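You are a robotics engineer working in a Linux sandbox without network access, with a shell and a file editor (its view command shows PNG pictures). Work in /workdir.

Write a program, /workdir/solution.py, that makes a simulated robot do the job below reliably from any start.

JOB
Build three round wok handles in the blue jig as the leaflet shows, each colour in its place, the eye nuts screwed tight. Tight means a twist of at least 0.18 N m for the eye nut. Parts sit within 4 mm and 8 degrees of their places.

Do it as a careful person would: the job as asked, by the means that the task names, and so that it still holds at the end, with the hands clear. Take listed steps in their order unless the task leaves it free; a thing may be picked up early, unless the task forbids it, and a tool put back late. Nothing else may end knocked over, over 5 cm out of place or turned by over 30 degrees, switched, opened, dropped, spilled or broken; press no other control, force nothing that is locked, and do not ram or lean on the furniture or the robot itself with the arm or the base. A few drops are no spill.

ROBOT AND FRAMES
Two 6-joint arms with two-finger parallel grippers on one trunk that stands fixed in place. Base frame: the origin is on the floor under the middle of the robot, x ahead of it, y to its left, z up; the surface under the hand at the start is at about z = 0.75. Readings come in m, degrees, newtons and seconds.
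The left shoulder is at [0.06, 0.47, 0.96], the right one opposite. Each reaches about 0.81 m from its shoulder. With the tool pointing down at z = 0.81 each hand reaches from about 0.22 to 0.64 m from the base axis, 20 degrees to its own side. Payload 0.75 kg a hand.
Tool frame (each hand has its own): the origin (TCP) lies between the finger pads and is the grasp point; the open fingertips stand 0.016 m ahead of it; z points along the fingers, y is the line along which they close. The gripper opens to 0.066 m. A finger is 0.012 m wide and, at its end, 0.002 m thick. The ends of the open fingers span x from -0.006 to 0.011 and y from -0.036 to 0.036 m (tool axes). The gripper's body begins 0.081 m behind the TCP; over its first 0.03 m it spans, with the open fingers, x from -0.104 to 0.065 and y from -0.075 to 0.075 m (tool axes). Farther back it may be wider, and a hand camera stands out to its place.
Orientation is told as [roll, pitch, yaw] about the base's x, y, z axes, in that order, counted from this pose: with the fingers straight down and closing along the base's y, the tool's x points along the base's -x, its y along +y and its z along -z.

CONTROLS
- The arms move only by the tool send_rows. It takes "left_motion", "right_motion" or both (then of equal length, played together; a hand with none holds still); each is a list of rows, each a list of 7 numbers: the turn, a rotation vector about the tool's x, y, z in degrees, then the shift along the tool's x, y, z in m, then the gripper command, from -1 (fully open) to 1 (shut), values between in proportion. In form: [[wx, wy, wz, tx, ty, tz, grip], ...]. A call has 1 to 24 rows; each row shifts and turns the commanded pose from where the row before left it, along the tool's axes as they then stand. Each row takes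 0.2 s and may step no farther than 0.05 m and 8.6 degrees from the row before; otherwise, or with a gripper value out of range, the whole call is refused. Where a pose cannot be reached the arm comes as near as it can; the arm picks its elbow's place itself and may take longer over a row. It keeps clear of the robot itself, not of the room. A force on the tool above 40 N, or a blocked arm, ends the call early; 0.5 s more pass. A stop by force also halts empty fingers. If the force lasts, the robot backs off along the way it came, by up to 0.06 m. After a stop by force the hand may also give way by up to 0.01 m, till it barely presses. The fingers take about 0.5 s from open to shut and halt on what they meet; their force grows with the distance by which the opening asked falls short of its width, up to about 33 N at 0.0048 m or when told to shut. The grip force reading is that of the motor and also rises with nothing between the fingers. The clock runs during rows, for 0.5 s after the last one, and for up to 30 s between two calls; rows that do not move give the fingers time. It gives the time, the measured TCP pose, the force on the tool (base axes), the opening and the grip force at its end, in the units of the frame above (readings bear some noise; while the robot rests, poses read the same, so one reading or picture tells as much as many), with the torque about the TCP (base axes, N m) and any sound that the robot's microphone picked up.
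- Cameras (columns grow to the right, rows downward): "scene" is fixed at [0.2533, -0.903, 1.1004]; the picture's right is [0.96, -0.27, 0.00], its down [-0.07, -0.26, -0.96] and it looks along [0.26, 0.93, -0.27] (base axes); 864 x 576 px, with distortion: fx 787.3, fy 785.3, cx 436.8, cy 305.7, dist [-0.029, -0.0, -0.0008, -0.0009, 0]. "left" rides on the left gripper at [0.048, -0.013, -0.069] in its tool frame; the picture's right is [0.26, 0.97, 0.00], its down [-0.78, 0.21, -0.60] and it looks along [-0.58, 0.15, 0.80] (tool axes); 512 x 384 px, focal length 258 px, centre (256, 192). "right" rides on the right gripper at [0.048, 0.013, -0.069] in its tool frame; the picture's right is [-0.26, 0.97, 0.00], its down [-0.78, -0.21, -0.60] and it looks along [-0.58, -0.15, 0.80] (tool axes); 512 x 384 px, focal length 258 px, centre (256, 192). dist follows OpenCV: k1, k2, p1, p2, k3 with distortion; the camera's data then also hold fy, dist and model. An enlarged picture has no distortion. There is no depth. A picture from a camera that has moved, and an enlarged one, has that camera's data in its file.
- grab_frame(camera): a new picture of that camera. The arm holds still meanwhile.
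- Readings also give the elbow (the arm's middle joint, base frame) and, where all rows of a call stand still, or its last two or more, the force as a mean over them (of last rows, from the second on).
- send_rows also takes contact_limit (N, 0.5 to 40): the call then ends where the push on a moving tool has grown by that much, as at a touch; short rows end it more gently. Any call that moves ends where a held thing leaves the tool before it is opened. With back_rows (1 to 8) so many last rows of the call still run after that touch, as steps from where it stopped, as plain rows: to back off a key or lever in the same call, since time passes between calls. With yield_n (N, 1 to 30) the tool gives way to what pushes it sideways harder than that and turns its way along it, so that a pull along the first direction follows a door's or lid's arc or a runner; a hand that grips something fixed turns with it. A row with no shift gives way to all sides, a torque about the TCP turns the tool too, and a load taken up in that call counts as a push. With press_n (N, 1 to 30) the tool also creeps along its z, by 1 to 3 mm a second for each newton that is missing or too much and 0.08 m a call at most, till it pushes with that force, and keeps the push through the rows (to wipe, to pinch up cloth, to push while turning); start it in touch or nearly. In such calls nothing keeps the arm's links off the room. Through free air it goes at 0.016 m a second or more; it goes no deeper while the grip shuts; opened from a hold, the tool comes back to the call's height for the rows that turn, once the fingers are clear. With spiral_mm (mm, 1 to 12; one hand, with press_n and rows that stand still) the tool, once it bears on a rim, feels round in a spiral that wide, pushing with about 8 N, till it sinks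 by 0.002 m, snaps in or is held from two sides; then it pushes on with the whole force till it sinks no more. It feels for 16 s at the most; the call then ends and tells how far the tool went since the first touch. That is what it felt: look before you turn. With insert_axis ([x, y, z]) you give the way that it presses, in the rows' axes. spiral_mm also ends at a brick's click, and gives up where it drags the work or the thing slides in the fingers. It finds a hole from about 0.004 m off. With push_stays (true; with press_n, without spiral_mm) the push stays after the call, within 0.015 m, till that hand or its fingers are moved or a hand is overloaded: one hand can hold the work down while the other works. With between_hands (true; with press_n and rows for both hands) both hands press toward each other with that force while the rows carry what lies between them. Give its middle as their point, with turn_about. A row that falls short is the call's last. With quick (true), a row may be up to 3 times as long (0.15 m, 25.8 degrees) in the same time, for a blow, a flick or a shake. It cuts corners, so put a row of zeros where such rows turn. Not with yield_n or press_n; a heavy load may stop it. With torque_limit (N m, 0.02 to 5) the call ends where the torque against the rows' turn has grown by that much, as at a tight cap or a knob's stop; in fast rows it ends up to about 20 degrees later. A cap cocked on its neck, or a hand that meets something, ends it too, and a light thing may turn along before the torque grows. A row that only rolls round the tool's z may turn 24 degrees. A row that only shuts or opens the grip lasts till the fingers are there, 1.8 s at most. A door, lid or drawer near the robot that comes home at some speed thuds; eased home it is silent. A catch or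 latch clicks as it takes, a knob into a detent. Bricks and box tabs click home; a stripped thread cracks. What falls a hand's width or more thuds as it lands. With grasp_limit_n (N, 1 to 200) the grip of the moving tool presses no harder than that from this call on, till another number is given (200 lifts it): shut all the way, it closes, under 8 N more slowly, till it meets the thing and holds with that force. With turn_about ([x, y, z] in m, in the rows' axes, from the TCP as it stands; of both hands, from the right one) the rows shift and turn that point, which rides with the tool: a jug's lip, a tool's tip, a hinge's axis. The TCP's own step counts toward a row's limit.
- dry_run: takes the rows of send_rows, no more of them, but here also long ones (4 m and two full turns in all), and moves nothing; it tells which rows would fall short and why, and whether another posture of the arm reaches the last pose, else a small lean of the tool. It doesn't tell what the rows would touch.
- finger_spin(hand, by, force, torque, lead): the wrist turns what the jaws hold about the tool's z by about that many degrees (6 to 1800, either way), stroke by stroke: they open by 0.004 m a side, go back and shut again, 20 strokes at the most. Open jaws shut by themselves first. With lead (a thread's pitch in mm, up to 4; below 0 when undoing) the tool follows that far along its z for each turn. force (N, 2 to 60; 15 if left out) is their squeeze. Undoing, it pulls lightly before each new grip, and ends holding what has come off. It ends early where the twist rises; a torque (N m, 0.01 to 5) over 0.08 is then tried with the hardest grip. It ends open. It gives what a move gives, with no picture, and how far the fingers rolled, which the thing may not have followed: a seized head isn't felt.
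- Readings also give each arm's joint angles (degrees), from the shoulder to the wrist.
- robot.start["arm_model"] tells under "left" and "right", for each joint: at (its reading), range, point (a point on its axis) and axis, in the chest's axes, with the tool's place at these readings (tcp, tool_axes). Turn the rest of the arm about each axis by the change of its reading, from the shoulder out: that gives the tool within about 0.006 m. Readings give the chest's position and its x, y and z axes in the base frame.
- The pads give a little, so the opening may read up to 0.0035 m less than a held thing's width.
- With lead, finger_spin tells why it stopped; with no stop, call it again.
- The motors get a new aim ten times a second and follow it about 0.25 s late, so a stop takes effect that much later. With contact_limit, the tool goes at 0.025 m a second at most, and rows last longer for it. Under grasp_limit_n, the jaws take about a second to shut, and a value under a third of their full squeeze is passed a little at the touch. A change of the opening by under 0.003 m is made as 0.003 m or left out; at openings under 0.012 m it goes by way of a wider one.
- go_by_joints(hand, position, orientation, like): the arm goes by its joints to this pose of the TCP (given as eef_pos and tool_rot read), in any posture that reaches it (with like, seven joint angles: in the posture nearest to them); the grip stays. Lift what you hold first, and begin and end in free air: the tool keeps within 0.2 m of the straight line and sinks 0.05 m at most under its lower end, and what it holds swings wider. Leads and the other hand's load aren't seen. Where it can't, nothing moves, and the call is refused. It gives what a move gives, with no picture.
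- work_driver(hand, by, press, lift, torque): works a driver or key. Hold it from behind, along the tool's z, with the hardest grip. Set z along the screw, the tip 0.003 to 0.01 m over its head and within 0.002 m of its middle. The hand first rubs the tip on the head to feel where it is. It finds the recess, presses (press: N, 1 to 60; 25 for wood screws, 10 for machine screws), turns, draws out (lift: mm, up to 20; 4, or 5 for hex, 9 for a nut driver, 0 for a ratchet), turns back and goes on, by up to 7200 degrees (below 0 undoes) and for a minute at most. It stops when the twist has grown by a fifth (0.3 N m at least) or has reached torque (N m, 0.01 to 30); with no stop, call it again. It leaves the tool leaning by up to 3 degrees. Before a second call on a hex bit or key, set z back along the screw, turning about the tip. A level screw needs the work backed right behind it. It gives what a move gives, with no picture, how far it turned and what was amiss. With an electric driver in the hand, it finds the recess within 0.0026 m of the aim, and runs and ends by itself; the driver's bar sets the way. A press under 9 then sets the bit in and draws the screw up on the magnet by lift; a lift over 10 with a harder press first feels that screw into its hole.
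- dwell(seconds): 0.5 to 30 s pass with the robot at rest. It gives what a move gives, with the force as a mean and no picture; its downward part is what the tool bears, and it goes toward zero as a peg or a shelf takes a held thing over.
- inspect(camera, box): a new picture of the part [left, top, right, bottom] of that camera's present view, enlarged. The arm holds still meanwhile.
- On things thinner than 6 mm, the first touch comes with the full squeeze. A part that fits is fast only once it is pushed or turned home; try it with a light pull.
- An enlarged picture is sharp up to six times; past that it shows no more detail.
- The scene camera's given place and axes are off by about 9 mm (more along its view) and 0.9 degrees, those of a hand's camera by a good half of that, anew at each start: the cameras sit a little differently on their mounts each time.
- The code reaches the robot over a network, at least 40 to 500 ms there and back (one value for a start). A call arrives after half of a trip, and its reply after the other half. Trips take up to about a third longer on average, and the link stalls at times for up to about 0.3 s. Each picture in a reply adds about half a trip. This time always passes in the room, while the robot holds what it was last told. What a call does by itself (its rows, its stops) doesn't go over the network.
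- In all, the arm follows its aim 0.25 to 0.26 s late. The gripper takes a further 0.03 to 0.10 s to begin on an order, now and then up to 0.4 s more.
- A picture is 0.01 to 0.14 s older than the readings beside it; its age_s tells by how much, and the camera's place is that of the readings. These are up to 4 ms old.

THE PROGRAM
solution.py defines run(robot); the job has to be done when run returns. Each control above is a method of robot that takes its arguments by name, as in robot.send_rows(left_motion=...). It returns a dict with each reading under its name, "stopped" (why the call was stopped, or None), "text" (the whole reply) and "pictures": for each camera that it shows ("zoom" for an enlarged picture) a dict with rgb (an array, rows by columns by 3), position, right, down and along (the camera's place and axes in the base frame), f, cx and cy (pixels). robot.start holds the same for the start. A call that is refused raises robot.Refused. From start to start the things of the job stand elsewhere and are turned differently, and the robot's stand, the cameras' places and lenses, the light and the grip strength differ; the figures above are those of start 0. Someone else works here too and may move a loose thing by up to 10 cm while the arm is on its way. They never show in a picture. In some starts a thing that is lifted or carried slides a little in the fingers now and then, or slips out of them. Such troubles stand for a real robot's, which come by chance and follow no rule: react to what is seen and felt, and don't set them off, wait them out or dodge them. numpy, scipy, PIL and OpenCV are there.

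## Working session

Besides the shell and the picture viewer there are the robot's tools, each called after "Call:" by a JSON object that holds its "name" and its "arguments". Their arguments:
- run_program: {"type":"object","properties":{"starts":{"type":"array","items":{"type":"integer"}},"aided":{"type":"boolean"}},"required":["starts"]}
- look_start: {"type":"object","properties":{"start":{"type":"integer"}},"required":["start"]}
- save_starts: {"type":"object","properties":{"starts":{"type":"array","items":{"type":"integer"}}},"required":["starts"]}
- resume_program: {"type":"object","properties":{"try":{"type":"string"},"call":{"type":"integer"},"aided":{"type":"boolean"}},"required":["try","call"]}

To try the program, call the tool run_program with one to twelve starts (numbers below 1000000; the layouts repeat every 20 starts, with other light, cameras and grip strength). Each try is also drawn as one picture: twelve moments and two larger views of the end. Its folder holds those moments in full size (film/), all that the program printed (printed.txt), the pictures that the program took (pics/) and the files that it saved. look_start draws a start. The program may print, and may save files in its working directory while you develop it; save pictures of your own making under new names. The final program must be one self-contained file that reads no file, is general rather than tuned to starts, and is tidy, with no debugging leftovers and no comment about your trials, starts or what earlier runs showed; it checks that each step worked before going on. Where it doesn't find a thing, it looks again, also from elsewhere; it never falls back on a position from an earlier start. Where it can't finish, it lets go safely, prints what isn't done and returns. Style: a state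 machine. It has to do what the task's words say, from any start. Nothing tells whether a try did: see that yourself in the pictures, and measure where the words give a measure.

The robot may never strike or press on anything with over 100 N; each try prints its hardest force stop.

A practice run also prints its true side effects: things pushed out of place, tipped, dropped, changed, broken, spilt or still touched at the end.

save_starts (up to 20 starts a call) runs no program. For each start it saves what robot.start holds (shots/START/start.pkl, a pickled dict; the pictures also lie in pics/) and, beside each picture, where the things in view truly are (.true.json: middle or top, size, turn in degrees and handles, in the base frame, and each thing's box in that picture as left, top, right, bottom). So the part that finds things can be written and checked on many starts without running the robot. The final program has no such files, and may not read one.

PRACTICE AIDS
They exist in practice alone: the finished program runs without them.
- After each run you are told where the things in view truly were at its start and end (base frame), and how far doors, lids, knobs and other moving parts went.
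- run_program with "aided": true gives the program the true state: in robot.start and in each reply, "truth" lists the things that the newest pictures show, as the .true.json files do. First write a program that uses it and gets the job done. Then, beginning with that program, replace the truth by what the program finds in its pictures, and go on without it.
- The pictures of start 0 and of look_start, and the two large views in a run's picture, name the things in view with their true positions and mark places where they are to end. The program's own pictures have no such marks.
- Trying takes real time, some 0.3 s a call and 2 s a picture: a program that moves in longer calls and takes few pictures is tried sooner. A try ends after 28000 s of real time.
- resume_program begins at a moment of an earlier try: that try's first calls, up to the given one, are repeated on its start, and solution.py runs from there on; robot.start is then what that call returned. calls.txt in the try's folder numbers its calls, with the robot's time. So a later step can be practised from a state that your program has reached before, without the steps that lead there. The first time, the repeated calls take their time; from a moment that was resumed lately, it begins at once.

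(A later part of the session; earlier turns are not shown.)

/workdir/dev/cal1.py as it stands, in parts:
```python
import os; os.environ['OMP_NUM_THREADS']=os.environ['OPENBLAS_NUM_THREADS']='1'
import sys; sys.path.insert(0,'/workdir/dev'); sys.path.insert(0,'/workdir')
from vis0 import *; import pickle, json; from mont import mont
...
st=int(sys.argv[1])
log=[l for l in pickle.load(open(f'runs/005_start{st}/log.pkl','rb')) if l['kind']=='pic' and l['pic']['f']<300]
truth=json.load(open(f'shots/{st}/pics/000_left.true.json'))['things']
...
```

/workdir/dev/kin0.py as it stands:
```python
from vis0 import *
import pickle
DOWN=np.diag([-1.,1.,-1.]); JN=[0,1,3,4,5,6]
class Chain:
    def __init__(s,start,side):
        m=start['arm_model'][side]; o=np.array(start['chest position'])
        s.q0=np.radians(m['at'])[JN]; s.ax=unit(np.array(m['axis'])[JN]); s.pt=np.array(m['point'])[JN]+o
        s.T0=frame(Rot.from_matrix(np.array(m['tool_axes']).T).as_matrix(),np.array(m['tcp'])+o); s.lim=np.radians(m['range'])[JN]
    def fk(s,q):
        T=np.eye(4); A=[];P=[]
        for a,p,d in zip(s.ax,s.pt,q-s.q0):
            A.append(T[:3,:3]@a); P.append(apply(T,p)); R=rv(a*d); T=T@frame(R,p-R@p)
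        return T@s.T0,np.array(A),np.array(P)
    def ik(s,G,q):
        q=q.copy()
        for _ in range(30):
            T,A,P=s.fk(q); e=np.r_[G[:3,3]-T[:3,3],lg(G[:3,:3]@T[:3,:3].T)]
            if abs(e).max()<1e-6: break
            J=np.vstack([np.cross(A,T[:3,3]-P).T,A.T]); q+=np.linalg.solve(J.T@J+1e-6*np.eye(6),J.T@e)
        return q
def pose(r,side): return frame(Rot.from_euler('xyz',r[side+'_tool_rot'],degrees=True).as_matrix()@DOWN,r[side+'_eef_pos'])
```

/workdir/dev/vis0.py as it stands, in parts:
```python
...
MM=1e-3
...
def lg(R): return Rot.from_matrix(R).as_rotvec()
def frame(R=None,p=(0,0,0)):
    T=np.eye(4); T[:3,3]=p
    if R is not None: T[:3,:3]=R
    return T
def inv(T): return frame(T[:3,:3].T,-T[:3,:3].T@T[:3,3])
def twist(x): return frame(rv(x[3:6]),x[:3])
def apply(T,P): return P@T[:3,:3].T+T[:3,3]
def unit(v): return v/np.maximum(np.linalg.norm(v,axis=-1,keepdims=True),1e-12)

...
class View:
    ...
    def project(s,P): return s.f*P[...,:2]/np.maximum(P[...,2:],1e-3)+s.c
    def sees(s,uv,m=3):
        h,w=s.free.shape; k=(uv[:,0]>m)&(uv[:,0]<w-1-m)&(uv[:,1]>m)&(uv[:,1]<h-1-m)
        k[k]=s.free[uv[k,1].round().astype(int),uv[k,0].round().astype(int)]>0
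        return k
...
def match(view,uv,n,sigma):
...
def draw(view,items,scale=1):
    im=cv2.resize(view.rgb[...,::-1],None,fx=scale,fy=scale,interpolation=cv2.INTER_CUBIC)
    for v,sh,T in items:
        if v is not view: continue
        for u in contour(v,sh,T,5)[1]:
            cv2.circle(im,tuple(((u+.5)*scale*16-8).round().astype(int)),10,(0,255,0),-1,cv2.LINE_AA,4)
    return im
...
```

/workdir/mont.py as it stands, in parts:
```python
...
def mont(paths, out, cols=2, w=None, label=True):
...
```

View /workdir/v/a.png

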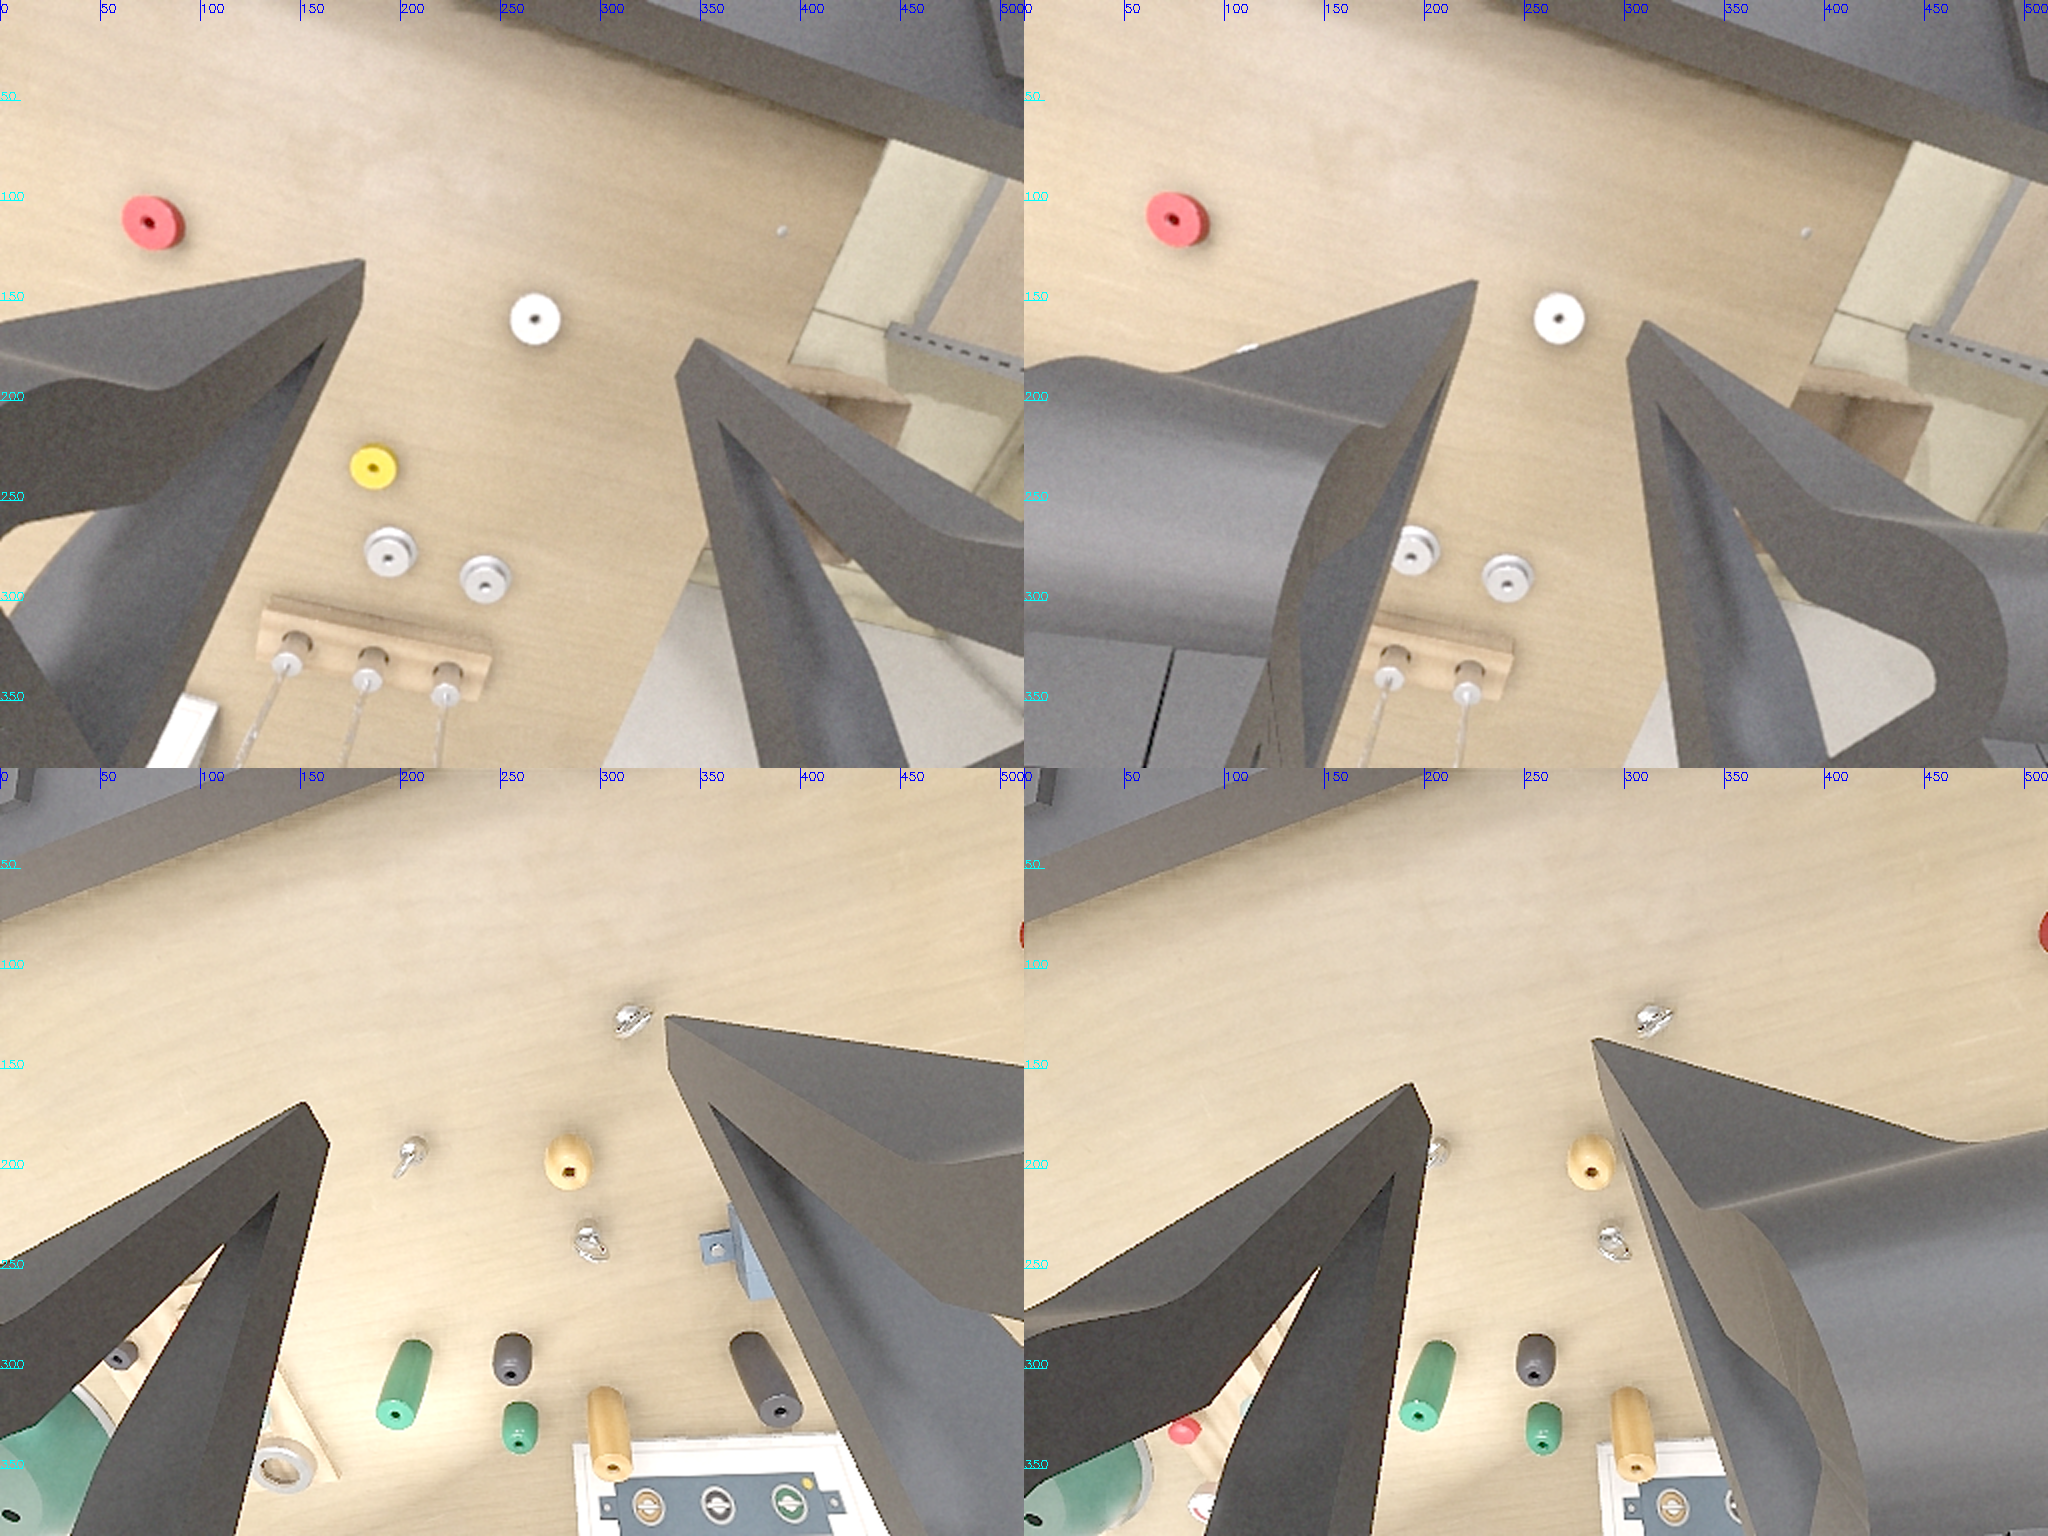

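```bash
cd /workdir; cat > dev/fing.py <<'EOF'
import sys; sys.path.insert(0,'/workdir/dev'); sys.path.insert(0,'/workdir')
from vis0 import *; import pickle; from mont import mont
from scipy.optimize import least_squares
np.set_printoptions(precision=2,suppress=True,linewidth=200)
HE={(0,'left'):[4.27,2.06,-8.72,-.19,-.36,-.35],(0,'right'):[-2.6,-2.04,-1.9,-.27,.14,.15],(1,'left'):[-1.06,6.8,-2.47,0,.27,.5],(1,'right'):[3.57,2.25,-5.7,-.24,.22,-.08],(3,'left'):[-.62,-2.43,-8.16,-.29,-.12,.01],(3,'right'):[4.31,-2.31,1.54,-.28,-.31,-.22]}
G={}
for st in (0,1,3):
    log=[l for l in pickle.load(open(f'runs/005_start{st}/log.pkl','rb')) if l['kind']=='pic']
    for side in ('left','right'):
        ls=[l for l in log if l['side']==side]; N=np.mean([inv(l['T'])@View(l['pic']).read for l in ls[8:]],0)
        if st==0: print(side,N[:3,3]*1e3,np.degrees(lg(N[:3,:3])))
        G[st,side]=(frame(Rot.from_matrix(N[:3,:3]).as_matrix(),N[:3,3]),[(View(l['pic']),l['w']) for l in ls[:8]])
sc=np.array([1e-3]*3+[np.pi/180]*3)
M=G[3,'left'][0]@twist(np.array(HE[3,'left'])*sc)
def ray(u): return M[:3,:3]@np.array([(u[0]-256)/258.4,(u[1]-192)/258.4,1])
for nm,pts in dict(A=[(182,130),(226,140),(348,169),(310,160)],B=[(180,156),(223,163),(337,188),(301,180)],far=[(73,384),(141,384),(381,384),(327,384)],apex=[(163,168),(213,180),(359,210),(317,201)]).items():
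    print(nm,[np.round((M[:3,3]+ray(u)*(y-M[1,3])/ray(u)[1])*1e3,1) for u,y in zip(pts,(-.033,-.0165,.033,.0165))])
def lines(p):
    zt,xa,xb,xf,yf,xo,yo,ya,yt=p
    return [((xa,yt,zt),(xb,yt,zt)),((xb,yt,zt),(xf,yf,-25)),((xa,ya,zt),(xo,yo,-20))]
class Fing:
    def __init__(s,p,w): s.S=[(np.array([a[0],sg*(a[1]+w*500),a[2]])*MM,np.array([b[0],sg*(b[1]+w*500),b[2]])*MM) for sg in(-1,1) for a,b in lines(p)]
    def outline(s,eye,gap):
        t=np.linspace(.08,.92,14)[:,None]
        return np.vstack([a+t*(b-a) for a,b in s.S]),np.vstack([np.tile(unit(b-a),(14,1)) for a,b in s.S])
if len(sys.argv)>1:
    p=np.array(eval(sys.argv[1]),float); X={k:np.array(HE[k])*sc for k in G}; keys=list(G)
    for sigma in (10,8,6,5,4,3,2,1.5,1,1):
        obs=[]
        for k in keys:
            for v,w in G[k][1]:
                if w<.02: continue
                T=inv(G[k][0]@twist(X[k])); P,D=Fing(p,w).outline(0,0); uv=v.project(apply(T,P)); t=unit(v.project(apply(T,P+1e-4*D))-uv); n=np.c_[t[:,1],-t[:,0]]; ok=v.sees(uv)
                off,wt=match(v,uv[ok],n[ok],sigma*(1.5 if v.f>300 else 1)); obs.append((k,v,w,ok,n[ok],(uv[ok]*n[ok]).sum(1)+off,wt))
        def res(z):
            r=[((v.project(apply(inv(G[k][0]@twist(z[9+6*keys.index(k):][:6]*sc)),Fing(z[:9],w).outline(0,0)[0][ok]))*n).sum(1)-d)*np.sqrt(wt) for k,v,w,ok,n,d,wt in obs]
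            return np.concatenate(r+[np.concatenate([(z[9+6*i:][:6]-HE[k])/[1,1,1,.3,.3,.5]*.5 for i,k in enumerate(keys)])])
        r=least_squares(res,np.r_[p,np.concatenate([X[k]/sc for k in keys])],loss='cauchy',f_scale=sigma*.5,max_nfev=5); p=r.x[:9]
        for i,k in enumerate(keys): X[k]=r.x[9+6*i:][:6]*sc
    print(p,'rms',np.median(abs(r.fun)))
    for k in keys: print(k,X[k]/sc,HE[k])
    mont([draw(v,[(v,Fing(p,w),inv(G[k][0]@twist(X[k])))]) for k in keys[::3] for v,w in G[k][1][:6:1][:2]+G[k][1][4:6]],'v/a.png',4)
EOF
python3 dev/fing.py
```

```text
left [ 47.74 -12.94 -68.95] [-31.15 -23.94  72.41]
right [ 46.31  12.96 -69.26] [-25.67 -33.29 100.78]
A [array([  6.1, -33. ,  22.2]), array([-695.1,  -16.5, 1434.3]), array([11.4, 33. , 12.1]), array([12.2, 16.5, 10.4])]
B [array([ -6.7, -33. ,  23.4]), array([ 154.6,  -16.5, -238.8]), array([ 1.7, 33. , 12.3]), array([ 2.8, 16.5, 10.4])]
far [array([ -8.1, -33. , -57.7]), array([ 42.1, -16.5, -70.7]), array([-10.5,  33. , -52. ]), array([ -6.5,  16.5, -54.4])]
apex [array([  4.3, -33. ,  -3.5]), array([ 14.6, -16.5, -18.6]), array([ 7.3, 33. , -7.8]), array([  9. ,  16.5, -10.2])]
```

```bash
cd /workdir; ls; ls dev runs; wc -l dev/*.py; cat dev/vis0.py
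```

```text
dev
mont.py
pics
runs
shots
solution.py
start0
v
dev:
arm0.py
ba0.py
ba1.py
base.py
cal0.pkl
cal1.pkl
cal1.py
cal2.py
cal3.pkl
fing.py
geo0.py
jigs.pkl
jigs.py
kin0.py
log4.pkl
meta4.pkl
t1.py
t2.py
t3.py
vis0.py

runs:
002_start0
003_start0
004_start0
005_start0
005_start1
005_start3
006_start0
   70 dev/arm0.py
   26 dev/ba0.py
   62 dev/ba1.py
   38 dev/base.py
   32 dev/cal1.py
   27 dev/cal2.py
   42 dev/fing.py
   13 dev/geo0.py
   32 dev/jigs.py
   21 dev/kin0.py
    9 dev/t1.py
   17 dev/t2.py
   11 dev/t3.py
  136 dev/vis0.py
  536 total
import numpy as np, cv2
from scipy.spatial.transform import Rotation as Rot
MM=1e-3
def rv(v): return cv2.Rodrigues(np.asarray(v,float))[0]
def lg(R): return Rot.from_matrix(R).as_rotvec()
def frame(R=None,p=(0,0,0)):
    T=np.eye(4); T[:3,3]=p
    if R is not None: T[:3,:3]=R
    return T
def inv(T): return frame(T[:3,:3].T,-T[:3,:3].T@T[:3,3])
def twist(x): return frame(rv(x[3:6]),x[:3])
def apply(T,P): return P@T[:3,:3].T+T[:3,3]
def unit(v): return v/np.maximum(np.linalg.norm(v,axis=-1,keepdims=True),1e-12)

class Lathe:
    """profile: (r,z) from the bottom up; rims: extra circles (r,z) on the top face."""
    def __init__(s,profile,creases,rims=()):
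        s.prof=np.array(profile,float)*MM; s.creases=creases; s.rims=np.array(rims,float).reshape(-1,2)*MM
        s.radius=s.prof[:,0].max(); s.height=s.prof[-1,1]
    def inside(s,P):
        return np.hypot(P[...,0],P[...,1])<np.interp(P[...,2],s.prof[:,1]+np.arange(len(s.prof))*1e-8,s.prof[:,0],left=0,right=0)-0.06*MM
    def outline(s,eye,gap):
        P,D=[],[]
        rho,phi=np.hypot(*eye[:2]),np.arctan2(eye[1],eye[0])
        for r,z in list(s.prof[s.creases])+list(s.rims):
            a=np.linspace(0,2*np.pi,max(8,int(2*np.pi*r/gap)),endpoint=False)
            P.append(np.c_[r*np.cos(a),r*np.sin(a),np.full(len(a),z)]); D.append(np.c_[-np.sin(a),np.cos(a),0*a])
        for (r0,z0),(r1,z1) in zip(s.prof,s.prof[1:]):
            if z1-z0<1.2*MM: continue
            c=(r0+(r1-r0)/(z1-z0)*(eye[2]-z0))/max(rho,1e-9)
            if abs(c)>=1: continue
            n=max(1,int(round((z1-z0)/gap))); t=(np.arange(n)+.5)/n
            for a in (phi+np.arccos(c),phi-np.arccos(c)):
                A=np.array([r0*np.cos(a),r0*np.sin(a),z0]); B=np.array([r1*np.cos(a),r1*np.sin(a),z1])
                P.append(A+t[:,None]*(B-A)); D.append(np.tile(unit(B-A),(n,1)))
        P,D=np.vstack(P),np.vstack(D)
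        k=~hidden(s,P,eye); return P[k],D[k]
STEPS=np.r_[0.3,0.6,1,1.5,np.arange(2,12),np.arange(12,70,2.5)]*MM
def hidden(shape,P,eye):
    return shape.inside(P[:,None]+STEPS[None,:,None]*unit(eye-P)[:,None]).any(1)
def segs(S,gap):
    P,D=[],[]
    for A,B in S:
        A,B=np.array(A,float),np.array(B,float); n=max(2,int(np.linalg.norm(B-A)/gap)); t=(np.arange(n)+.5)/n
        P.append(A+t[:,None]*(B-A)); D.append(np.tile(unit(B-A),(n,1)))
    return np.vstack(P),np.vstack(D)
def rect(x,y,hx,hy,z):
    c=[(x-hx,y-hy,z),(x+hx,y-hy,z),(x+hx,y+hy,z),(x-hx,y+hy,z)]
    return list(zip(c,c[1:]+c[:1]))
class Jig:
    def __init__(s,hx=32,hy=125,h=25.7,hp=8.4,pitch=85,dx=-20,dy=113,dr=6):
        s.hx,s.hy,s.h,s.hp,s.pitch,s.dx,s.dy,s.dr=np.array([hx,hy,h,hp,pitch,dx,dy,dr])*MM; s.radius=0.13; s.height=s.h
    def inside(s,P): return (abs(P[...,0])<s.hx-1e-4)&(abs(P[...,1])<s.hy-1e-4)&(P[...,2]<s.h-1e-4)
    def outline(s,eye,gap):
        P,D=segs(rect(0,0,s.hx,s.hy,s.h)+rect(0,0,s.hx,s.hy,0)+[((a*s.hx,b*s.hy,0),(a*s.hx,b*s.hy,s.h)) for a in(-1,1) for b in (-1,1)],gap*2)
        P2,D2=segs(sum((rect(0,k*s.pitch,s.hp,s.hp,s.h) for k in (-1,0,1)),[]),gap)
        a=np.linspace(0,2*np.pi,max(8,int(2*np.pi*s.dr/gap)),endpoint=False)
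        P=np.vstack([P,P2,np.c_[s.dx+s.dr*np.cos(a),s.dy+s.dr*np.sin(a),np.full(len(a),s.h)]]); D=np.vstack([D,D2,np.c_[-np.sin(a),np.cos(a),0*a]])
        k=~hidden(s,P,eye); return P[k],D[k]
class View:
    def __init__(s,pic):
        s.rgb=pic['rgb']; s.f=pic['f']; s.c=np.array([pic['cx'],pic['cy']])-0.5
        s.read=frame(Rot.from_matrix(np.array([pic['right'],pic['down'],pic['along']]).T).as_matrix(),pic['position'])
        L=np.log(s.rgb.astype(np.float32)+25)
        img=np.dstack([L.mean(2),1.5*(L[...,0]-L[...,1]),1.5*(L[...,1]-L[...,2])])
        img=cv2.GaussianBlur(img,(0,0),0.9)
        s.gx=cv2.Sobel(img,-1,1,0,scale=1/8); s.gy=cv2.Sobel(img,-1,0,1,scale=1/8)
        s.free=np.ones(s.rgb.shape[:2],np.uint8)
    def project(s,P): return s.f*P[...,:2]/np.maximum(P[...,2:],1e-3)+s.c
    def sees(s,uv,m=3):
        h,w=s.free.shape; k=(uv[:,0]>m)&(uv[:,0]<w-1-m)&(uv[:,1]>m)&(uv[:,1]<h-1-m)
        k[k]=s.free[uv[k,1].round().astype(int),uv[k,0].round().astype(int)]>0
        return k
    def response(s,pts,n):
        x,y=pts[...,0].astype(np.float32),pts[...,1].astype(np.float32)
        g=cv2.remap(s.gx,x,y,cv2.INTER_LINEAR)*n[:,None,:1]+cv2.remap(s.gy,x,y,cv2.INTER_LINEAR)*n[:,None,1:]
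        return g
def contour(view,shape,T,px=4):
    eye=inv(T)[:3,3]; gap=px*max(np.linalg.norm(T[:3,3]),.05)/view.f
    P,D=shape.outline(eye,gap); Q=apply(T,P)
    uv=view.project(Q); k=view.sees(uv)&(Q[:,2]>0.02)
    P,D,uv=P[k],D[k],uv[k]
    t=unit(view.project(apply(T,P+1e-4*D))-uv)
    return P,uv,np.c_[t[:,1],-t[:,0]]
def match(view,uv,n,sigma):
    reach=int(np.ceil(2.5*sigma))+1; d=np.arange(-reach,reach+.1,0.5); t=np.c_[-n[:,1],n[:,0]]
    g=sum(view.response(uv[:,None]+d[None,:,None]*n[:,None]+k*t[:,None],n) for k in (-1.3,0,1.3))/3
    m=np.linalg.norm(g,axis=2)
    peak=np.zeros(m.shape,bool); peak[:,1:-1]=(m[:,1:-1]>=m[:,:-2])&(m[:,1:-1]>m[:,2:])
    sc=peak*(m*m/(m*m+0.02**2))*np.sqrt(m)*np.exp(-.5*(d/sigma)**2)
    j=np.clip(sc.argmax(1),1,len(d)-2); i=np.arange(len(j))
    a,b,c=m[i,j-1],m[i,j],m[i,j+1]
    off=d[j]+0.5*np.clip(0.5*(a-c)/np.minimum(a-2*b+c,-1e-9),-.5,.5)
    return off,peak[i,j]*b*b/(b*b+0.015**2)
def fit(model,x0,sd,sigmas=(6,4,3,2,1.5,1.2,1.,1.),mean=None,px=4):
    """model(x) -> list of (view, shape, camera<-object)"""
    x=np.array(x0,float); sd=np.array(sd,float); mean=x.copy() if mean is None else mean
    for sigma in sigmas:
        items=model(x); obs=[]
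        for v,sh,T in items:
            P,uv,n=contour(v,sh,T,px)
            if len(P)==0: obs.append(None); continue
            off,w=match(v,uv,n,sigma); obs.append((P,n,(uv*n).sum(1)+off,w))
        def res(x): return np.concatenate([(v.project(apply(T,o[0]))*o[1]).sum(1)-o[2] for (v,sh,T),o in zip(model(x),obs) if o])
        w=np.concatenate([o[3] for o in obs if o]); r=res(x)
        J=np.stack([(res(x+np.eye(len(x))[i]*sd[i]*1e-3)-r)*1e3 for i in range(len(x))],1)
        dz=np.zeros(len(x)); z=(x-mean)/sd
        for _ in range(4):
            e=r+J@dz; W=w/(1+(e/(0.6*sigma))**2)/(2*sigma)**2
            H=J.T@(W[:,None]*J)+np.eye(len(x)); dz=-np.linalg.solve(H,J.T@(W*r)+z)
        x=x+dz*sd
    e=r+J@dz
    return x,float((w*np.exp(-.5*(e/0.8)**2)).mean()),np.linalg.inv(H)*np.outer(sd,sd)
def draw(view,items,scale=1):
    im=cv2.resize(view.rgb[...,::-1],None,fx=scale,fy=scale,interpolation=cv2.INTER_CUBIC)
    for v,sh,T in items:
        if v is not view: continue
        for u in contour(v,sh,T,5)[1]:
            cv2.circle(im,tuple(((u+.5)*scale*16-8).round().astype(int)),10,(0,255,0),-1,cv2.LINE_AA,4)
    return im
def shift_search(view,items,reach):
    uv,n=map(np.vstack,zip(*[contour(view,sh,T)[1:] for sh,T in items]))
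    pad=reach+2; S=np.zeros((2*reach+1,)*2,np.float32); ang=(np.arctan2(n[:,1],n[:,0])/np.pi*12).round().astype(int)%12
    for a in set(ang):
        c,s=np.cos(a*np.pi/12),np.sin(a*np.pi/12)
        m=np.linalg.norm(view.gx*c+view.gy*s,axis=2); q=np.linalg.norm(view.gy*c-view.gx*s,axis=2)
        m=np.maximum(m-q,0).astype(np.float32); m=cv2.dilate(m/(m+0.02),np.ones((3,3)))*view.free
        m=np.pad(cv2.GaussianBlur(m,(0,0),1),pad)
        for u,v in uv[ang==a].round().astype(int): S+=m[v+2:v+2+2*reach+1,u+2:u+2+2*reach+1]
    v,u=np.unravel_index(S.argmax(),S.shape); return np.array([u,v])-reach,S.max()/len(uv)
HOLE=lambda h,a=5,b=3.5,d=1.5:[(a,h)]
def band(r=15.7,h=12,c=.5,a=4.8): return Lathe([(r-c,0),(r,c),(r,h-c),(r-c,h)],[1,2],[(a,h)])
def guard(R=20,t=2.2,r=15.7,h=12,c=.5,a=4.8): return Lathe([(R,0),(R,t),(r,t),(r,h-c),(r-c,h)],[1,2,3],[(a,h)])
def longg(r0=13.9,r1=15.2,r2=15.7,h=62,a=4.8): return Lathe([(r0,0),(r1,h*.25),(r2,h*.5),(r1,h*.75),(r0,h)],[0,4],[(a,h)])
def endg(r0=14.75,r1=15.7,r2=15.45,r3=14.6,r4=13.1,r5=10.3,h=30,a=4.8): return Lathe([(r0,0),(r1,10),(r2,17),(r3,23),(r4,27),(r5,h)],[0,5],[(a,h)])
def rod(z0=21,z1=34.5,R=11,r=3,h=160,c=1.2): return Lathe([(R,z0),(R,z1),(r,z1),(r,h-c),(r-c,h)],[0,1])
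```

```bash
cd /workdir; cat dev/arm0.py; cat dev/fing.py; cat dev/cal2.py
```

```text
import pickle, time
np.set_printoptions(precision=2,suppress=True,linewidth=200)
DOWN=np.diag([-1.,1.,-1.]); JN=[0,1,3,4,5,6]
LOG=[]
def tool(p,az,tilt): return frame(rv([0,0,np.radians(az)])@rv([0,-np.radians(tilt),0])@DOWN,p)
def gap(A,B): return np.r_[B[:3,3]-A[:3,3],lg(B[:3,:3]@A[:3,:3].T)]
def blend(A,B,t):
    e=gap(A,B)*t; return frame(rv(e[3:])@A[:3,:3],A[:3,3]+e[:3])
PLAY=np.radians([.16,1.05,.57,.3,.37,.3])
class Arm:
    def __init__(s,robot,side):
        s.robot=robot; s.side=side; st=robot.start
        m=st['arm_model'][side]; o=np.array(st['chest position'])
        s.q0=np.radians(m['at'])[JN]; s.ax=unit(np.array(m['axis'])[JN]); s.pt=np.array(m['point'])[JN]+o
        s.T0=frame(Rot.from_matrix(np.array(m['tool_axes']).T).as_matrix(),np.array(m['tcp'])+o)
        s.read(st); s.slack=np.zeros(6); s.grip=-1.; s.cmd=s.T.copy()
    def fk(s,q):
        T=np.eye(4); A=[];P=[]
        for a,p,d in zip(s.ax,s.pt,q-s.q0):
            A.append(T[:3,:3]@a); P.append(apply(T,p)); R=rv(a*d); T=T@frame(R,p-R@p)
        T=T@s.T0; A=np.array(A)
        return T,np.vstack([np.cross(A,T[:3,3]-np.array(P)).T,A.T])
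    def ik(s,G,q,damp=1e-6):
        q=q.copy(); W=np.array([1,1,1,.2,.2,.2])
        for _ in range(30):
            T,J=s.fk(q); e=gap(T,G)*W; J=J*W[:,None]
            d=np.linalg.solve(J.T@J+damp*np.eye(6),J.T@e); q+=d*min(1,.3/max(abs(d).max(),1e-9))
            if abs(d).max()<1e-6: break
        return q
    def read(s,r):
        s.r=r; s.T=frame(Rot.from_euler('xyz',r[s.side+'_tool_rot'],degrees=True).as_matrix()@DOWN,r[s.side+'_eef_pos'])
        q=np.radians(r[s.side+'_joint angles'])[JN]; T,J=s.fk(q); W=np.array([8,8,8,1,1,1.]); J=J*W[:,None]
        s.q=q+np.linalg.solve(J.T@J+np.eye(6),J.T@(gap(T,s.T)*W))
        s.f=np.array(r[s.side+'_wrist_force']); s.w=r[s.side+'_gripper_width']
    def play(s,qs,**kw):
        """qs: wanted joint path"""
        u=s.slack.copy(); q=s.q.copy(); A=s.fk(q+u)[0]; rows=[]; q00=s.q.copy(); u00=u.copy(); way=np.zeros(6)
        for qn in qs:
            d=qn-q; mv=abs(d)>np.radians(.03); way=np.where(mv,np.sign(d),way); u=np.where(mv,np.sign(d)*PLAY,u); q=np.where(mv,qn,q)
            B=s.fk(q+u)[0]; e=gap(A,B); n=int(np.ceil(max(np.linalg.norm(e[:3])/.048,np.linalg.norm(e[3:])/.145,1e-6)))
            for k in range(n):
                C=blend(A,B,1/(n-k)); D=inv(A)@C; rows.append([*map(float,np.degrees(lg(D[:3,:3]))),*map(float,D[:3,3]),s.grip]); A=C; s.cmd=s.cmd@D
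        for i in range(0,len(rows),24):
            r=s.robot.send_rows(**{s.side+'_motion':rows[i:i+24]},**kw); s.read(r)
            if r['stopped']: print('STOP',r['stopped']); break
        moved=(s.q-q00); s.slack=q+u-s.q
        sync=(way!=0)&((moved*way>np.radians(.12))|(len(qs)>2))
        s.slack=np.where(sync,way*PLAY,np.clip(s.slack,-PLAY,PLAY))
        LOG.append(dict(kind='move',side=s.side,cmd=s.cmd.copy(),T=s.T.copy(),q=s.q.copy(),q0=q00,want=q,way=way,u0=u00,n=len(qs),r={k:v for k,v in r.items() if k not in('pictures','truth')}))
        return r
    def move(s,G,step=.03,**kw):
        e=gap(s.T,G); n=int(np.ceil(max(np.linalg.norm(e[:3])/step,np.linalg.norm(e[3:])/.12,1e-6))); q=s.q; qs=[]
        for k in range(n): q=s.ik(blend(s.T,G,(k+1)/n),q); qs.append(q)
        return s.play(qs,**kw)
    def settle(s,G,n=5):
        out=[]
        for k in range(n):
            e=gap(s.T,G); out.append('%.1f/%.1f'%(np.hypot(*e[:2])*1e3,e[2]*1e3))
            if np.hypot(*e[:2])<.0004 and abs(e[2])<.001: break
            s.move(G)
        return ' '.join(out)
    def pic(s,box=None,cam=None):
        cam=cam or s.side
        r=s.robot.grab_frame(camera=cam) if box is None else s.robot.inspect(camera=cam,box=[float(b) for b in box])
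        p=list(r['pictures'].values())[0]
        LOG.append(dict(kind='pic',side=s.side,cam=cam,pic=p,q=s.q.copy(),T=s.T.copy(),w=s.w,slack=s.slack.copy(),truth=r.get('truth')))
        return p
    def jaws(s,g,n=3):
        s.grip=g; s.read(s.robot.send_rows(**{s.side+'_motion':[[0,0,0,0,0,0,g]]*n}))
def dump(): pickle.dump(LOG,open('log.pkl','wb'))
import sys; sys.path.insert(0,'/workdir/dev'); sys.path.insert(0,'/workdir')
from vis0 import *; import pickle; from mont import mont
from scipy.optimize import least_squares
np.set_printoptions(precision=2,suppress=True,linewidth=200)
HE={(0,'left'):[4.27,2.06,-8.72,-.19,-.36,-.35],(0,'right'):[-2.6,-2.04,-1.9,-.27,.14,.15],(1,'left'):[-1.06,6.8,-2.47,0,.27,.5],(1,'right'):[3.57,2.25,-5.7,-.24,.22,-.08],(3,'left'):[-.62,-2.43,-8.16,-.29,-.12,.01],(3,'right'):[4.31,-2.31,1.54,-.28,-.31,-.22]}
G={}
for st in (0,1,3):
    log=[l for l in pickle.load(open(f'runs/005_start{st}/log.pkl','rb')) if l['kind']=='pic']
    for side in ('left','right'):
        ls=[l for l in log if l['side']==side]; N=np.mean([inv(l['T'])@View(l['pic']).read for l in ls[8:]],0)
        if st==0: print(side,N[:3,3]*1e3,np.degrees(lg(N[:3,:3])))
        G[st,side]=(frame(Rot.from_matrix(N[:3,:3]).as_matrix(),N[:3,3]),[(View(l['pic']),l['w']) for l in ls[:8]])
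sc=np.array([1e-3]*3+[np.pi/180]*3)
M=G[3,'left'][0]@twist(np.array(HE[3,'left'])*sc)
def ray(u): return M[:3,:3]@np.array([(u[0]-256)/258.4,(u[1]-192)/258.4,1])
for nm,pts in dict(A=[(182,130),(226,140),(348,169),(310,160)],B=[(180,156),(223,163),(337,188),(301,180)],far=[(73,384),(141,384),(381,384),(327,384)],apex=[(163,168),(213,180),(359,210),(317,201)]).items():
    print(nm,[np.round((M[:3,3]+ray(u)*(y-M[1,3])/ray(u)[1])*1e3,1) for u,y in zip(pts,(-.033,-.0165,.033,.0165))])
def lines(p):
    zt,xa,xb,xf,yf,xo,yo,ya,yt=p
    return [((xa,yt,zt),(xb,yt,zt)),((xb,yt,zt),(xf,yf,-25)),((xa,ya,zt),(xo,yo,-20))]
class Fing:
    def __init__(s,p,w): s.S=[(np.array([a[0],sg*(a[1]+w*500),a[2]])*MM,np.array([b[0],sg*(b[1]+w*500),b[2]])*MM) for sg in(-1,1) for a,b in lines(p)]
    def outline(s,eye,gap):
        t=np.linspace(.08,.92,14)[:,None]
        return np.vstack([a+t*(b-a) for a,b in s.S]),np.vstack([np.tile(unit(b-a),(14,1)) for a,b in s.S])
if len(sys.argv)>1:
    p=np.array(eval(sys.argv[1]),float); X={k:np.array(HE[k])*sc for k in G}; keys=list(G)
    for sigma in (10,8,6,5,4,3,2,1.5,1,1):
        obs=[]
        for k in keys:
            for v,w in G[k][1]:
                if w<.02: continue
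                T=inv(G[k][0]@twist(X[k])); P,D=Fing(p,w).outline(0,0); uv=v.project(apply(T,P)); t=unit(v.project(apply(T,P+1e-4*D))-uv); n=np.c_[t[:,1],-t[:,0]]; ok=v.sees(uv)
                off,wt=match(v,uv[ok],n[ok],sigma*(1.5 if v.f>300 else 1)); obs.append((k,v,w,ok,n[ok],(uv[ok]*n[ok]).sum(1)+off,wt))
        def res(z):
            r=[((v.project(apply(inv(G[k][0]@twist(z[9+6*keys.index(k):][:6]*sc)),Fing(z[:9],w).outline(0,0)[0][ok]))*n).sum(1)-d)*np.sqrt(wt) for k,v,w,ok,n,d,wt in obs]
            return np.concatenate(r+[np.concatenate([(z[9+6*i:][:6]-HE[k])/[1,1,1,.3,.3,.5]*.5 for i,k in enumerate(keys)])])
        r=least_squares(res,np.r_[p,np.concatenate([X[k]/sc for k in keys])],loss='cauchy',f_scale=sigma*.5,max_nfev=5); p=r.x[:9]
        for i,k in enumerate(keys): X[k]=r.x[9+6*i:][:6]*sc
    print(p,'rms',np.median(abs(r.fun)))
    for k in keys: print(k,X[k]/sc,HE[k])
    mont([draw(v,[(v,Fing(p,w),inv(G[k][0]@twist(X[k])))]) for k in keys[::3] for v,w in G[k][1][:6:1][:2]+G[k][1][4:6]],'v/a.png',4)
import sys; sys.path.insert(0,'/workdir/dev')
from kin0 import *
np.set_printoptions(precision=2,suppress=True,linewidth=200)
def feats(ch,d):
    F,A,P=ch.fk(d['q']); C=d['read']; Rc=C[:3,:3].T
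    J=np.vstack([Rc@np.cross(A,C[:3,3]-P).T,Rc@A.T])
    el,wr,tcp=P[2],P[4],F[:3,3]; sh=P[1]
    M=[(1,.8,sh+.65*(el-sh)),(2,.73,el+.6*(wr-el)),(4,.12,wr+.25*(tcp-wr)),(5,.7,wr+.5*(tcp-wr)-.015*F[:3,0])]
    tau=np.array([sum(A[j]@np.cross(c-P[j],[0,0,-9.81*m]) for k,m,c in M if k>=j) for j in range(6)])
    return J,tau
if __name__=='__main__':
 for st in (0,1,3):
  start=pickle.load(open(f'shots/{st}/start.pkl','rb')); D=pickle.load(open(f'dev/cal{st}.pkl','rb'))
  for side in ('left','right'):
    ch=Chain(start,side); ds=[d for d in D if d['side']==side and d['score']>.52]
    for name in ('off','off+flex','off+flex+way'):
        rows=[];ys=[];Ws=[]
        for d in ds:
            J,tau=feats(ch,d); E=inv(d['read'])@d['C']; y=np.r_[E[:3,3],lg(E[:3,:3])]
            X=[np.eye(6),J]+([J[:,1:]*tau[1:]] if 'flex' in name else [])+([J*np.sign(d['slack'])] if 'way' in name else [])
            rows.append(np.hstack(X)); ys.append(y); Ws.append(np.linalg.cholesky(np.linalg.inv(d['cov']*4+np.diag([.0003**2]*3+[.001**2]*3))).T)
        n=rows[0].shape[1]; sd=np.r_[[.004]*3,[.008]*3,[.03]*6,[.02]*(n-12)]; w=np.ones(len(ds))
        for it in range(5):
            X=np.vstack([k*W@r for k,W,r in zip(w,Ws,rows)]+[np.diag(1/sd)]); y=np.concatenate([k*W@y for k,W,y in zip(w,Ws,ys)]+[np.zeros(n)])
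            p=np.linalg.lstsq(X,y,rcond=None)[0]; res=np.array([y-r@p for r,y in zip(rows,ys)]); chi=np.array([np.linalg.norm(W@r) for W,r in zip(Ws,res)]); w=1/np.sqrt(1+(chi/(1.5*np.median(chi)))**2)
        print(st,side,len(ds),name,'chi %.1f'%np.median(chi),'res',1.48*np.median(abs(res),0)*[1e3,1e3,1e3,57,57,57])
        if name!='off': print('     mount',p[:3]*1e3,np.degrees(p[3:6]),'off',np.degrees(p[6:12]),'rest',np.degrees(p[12:]))
```

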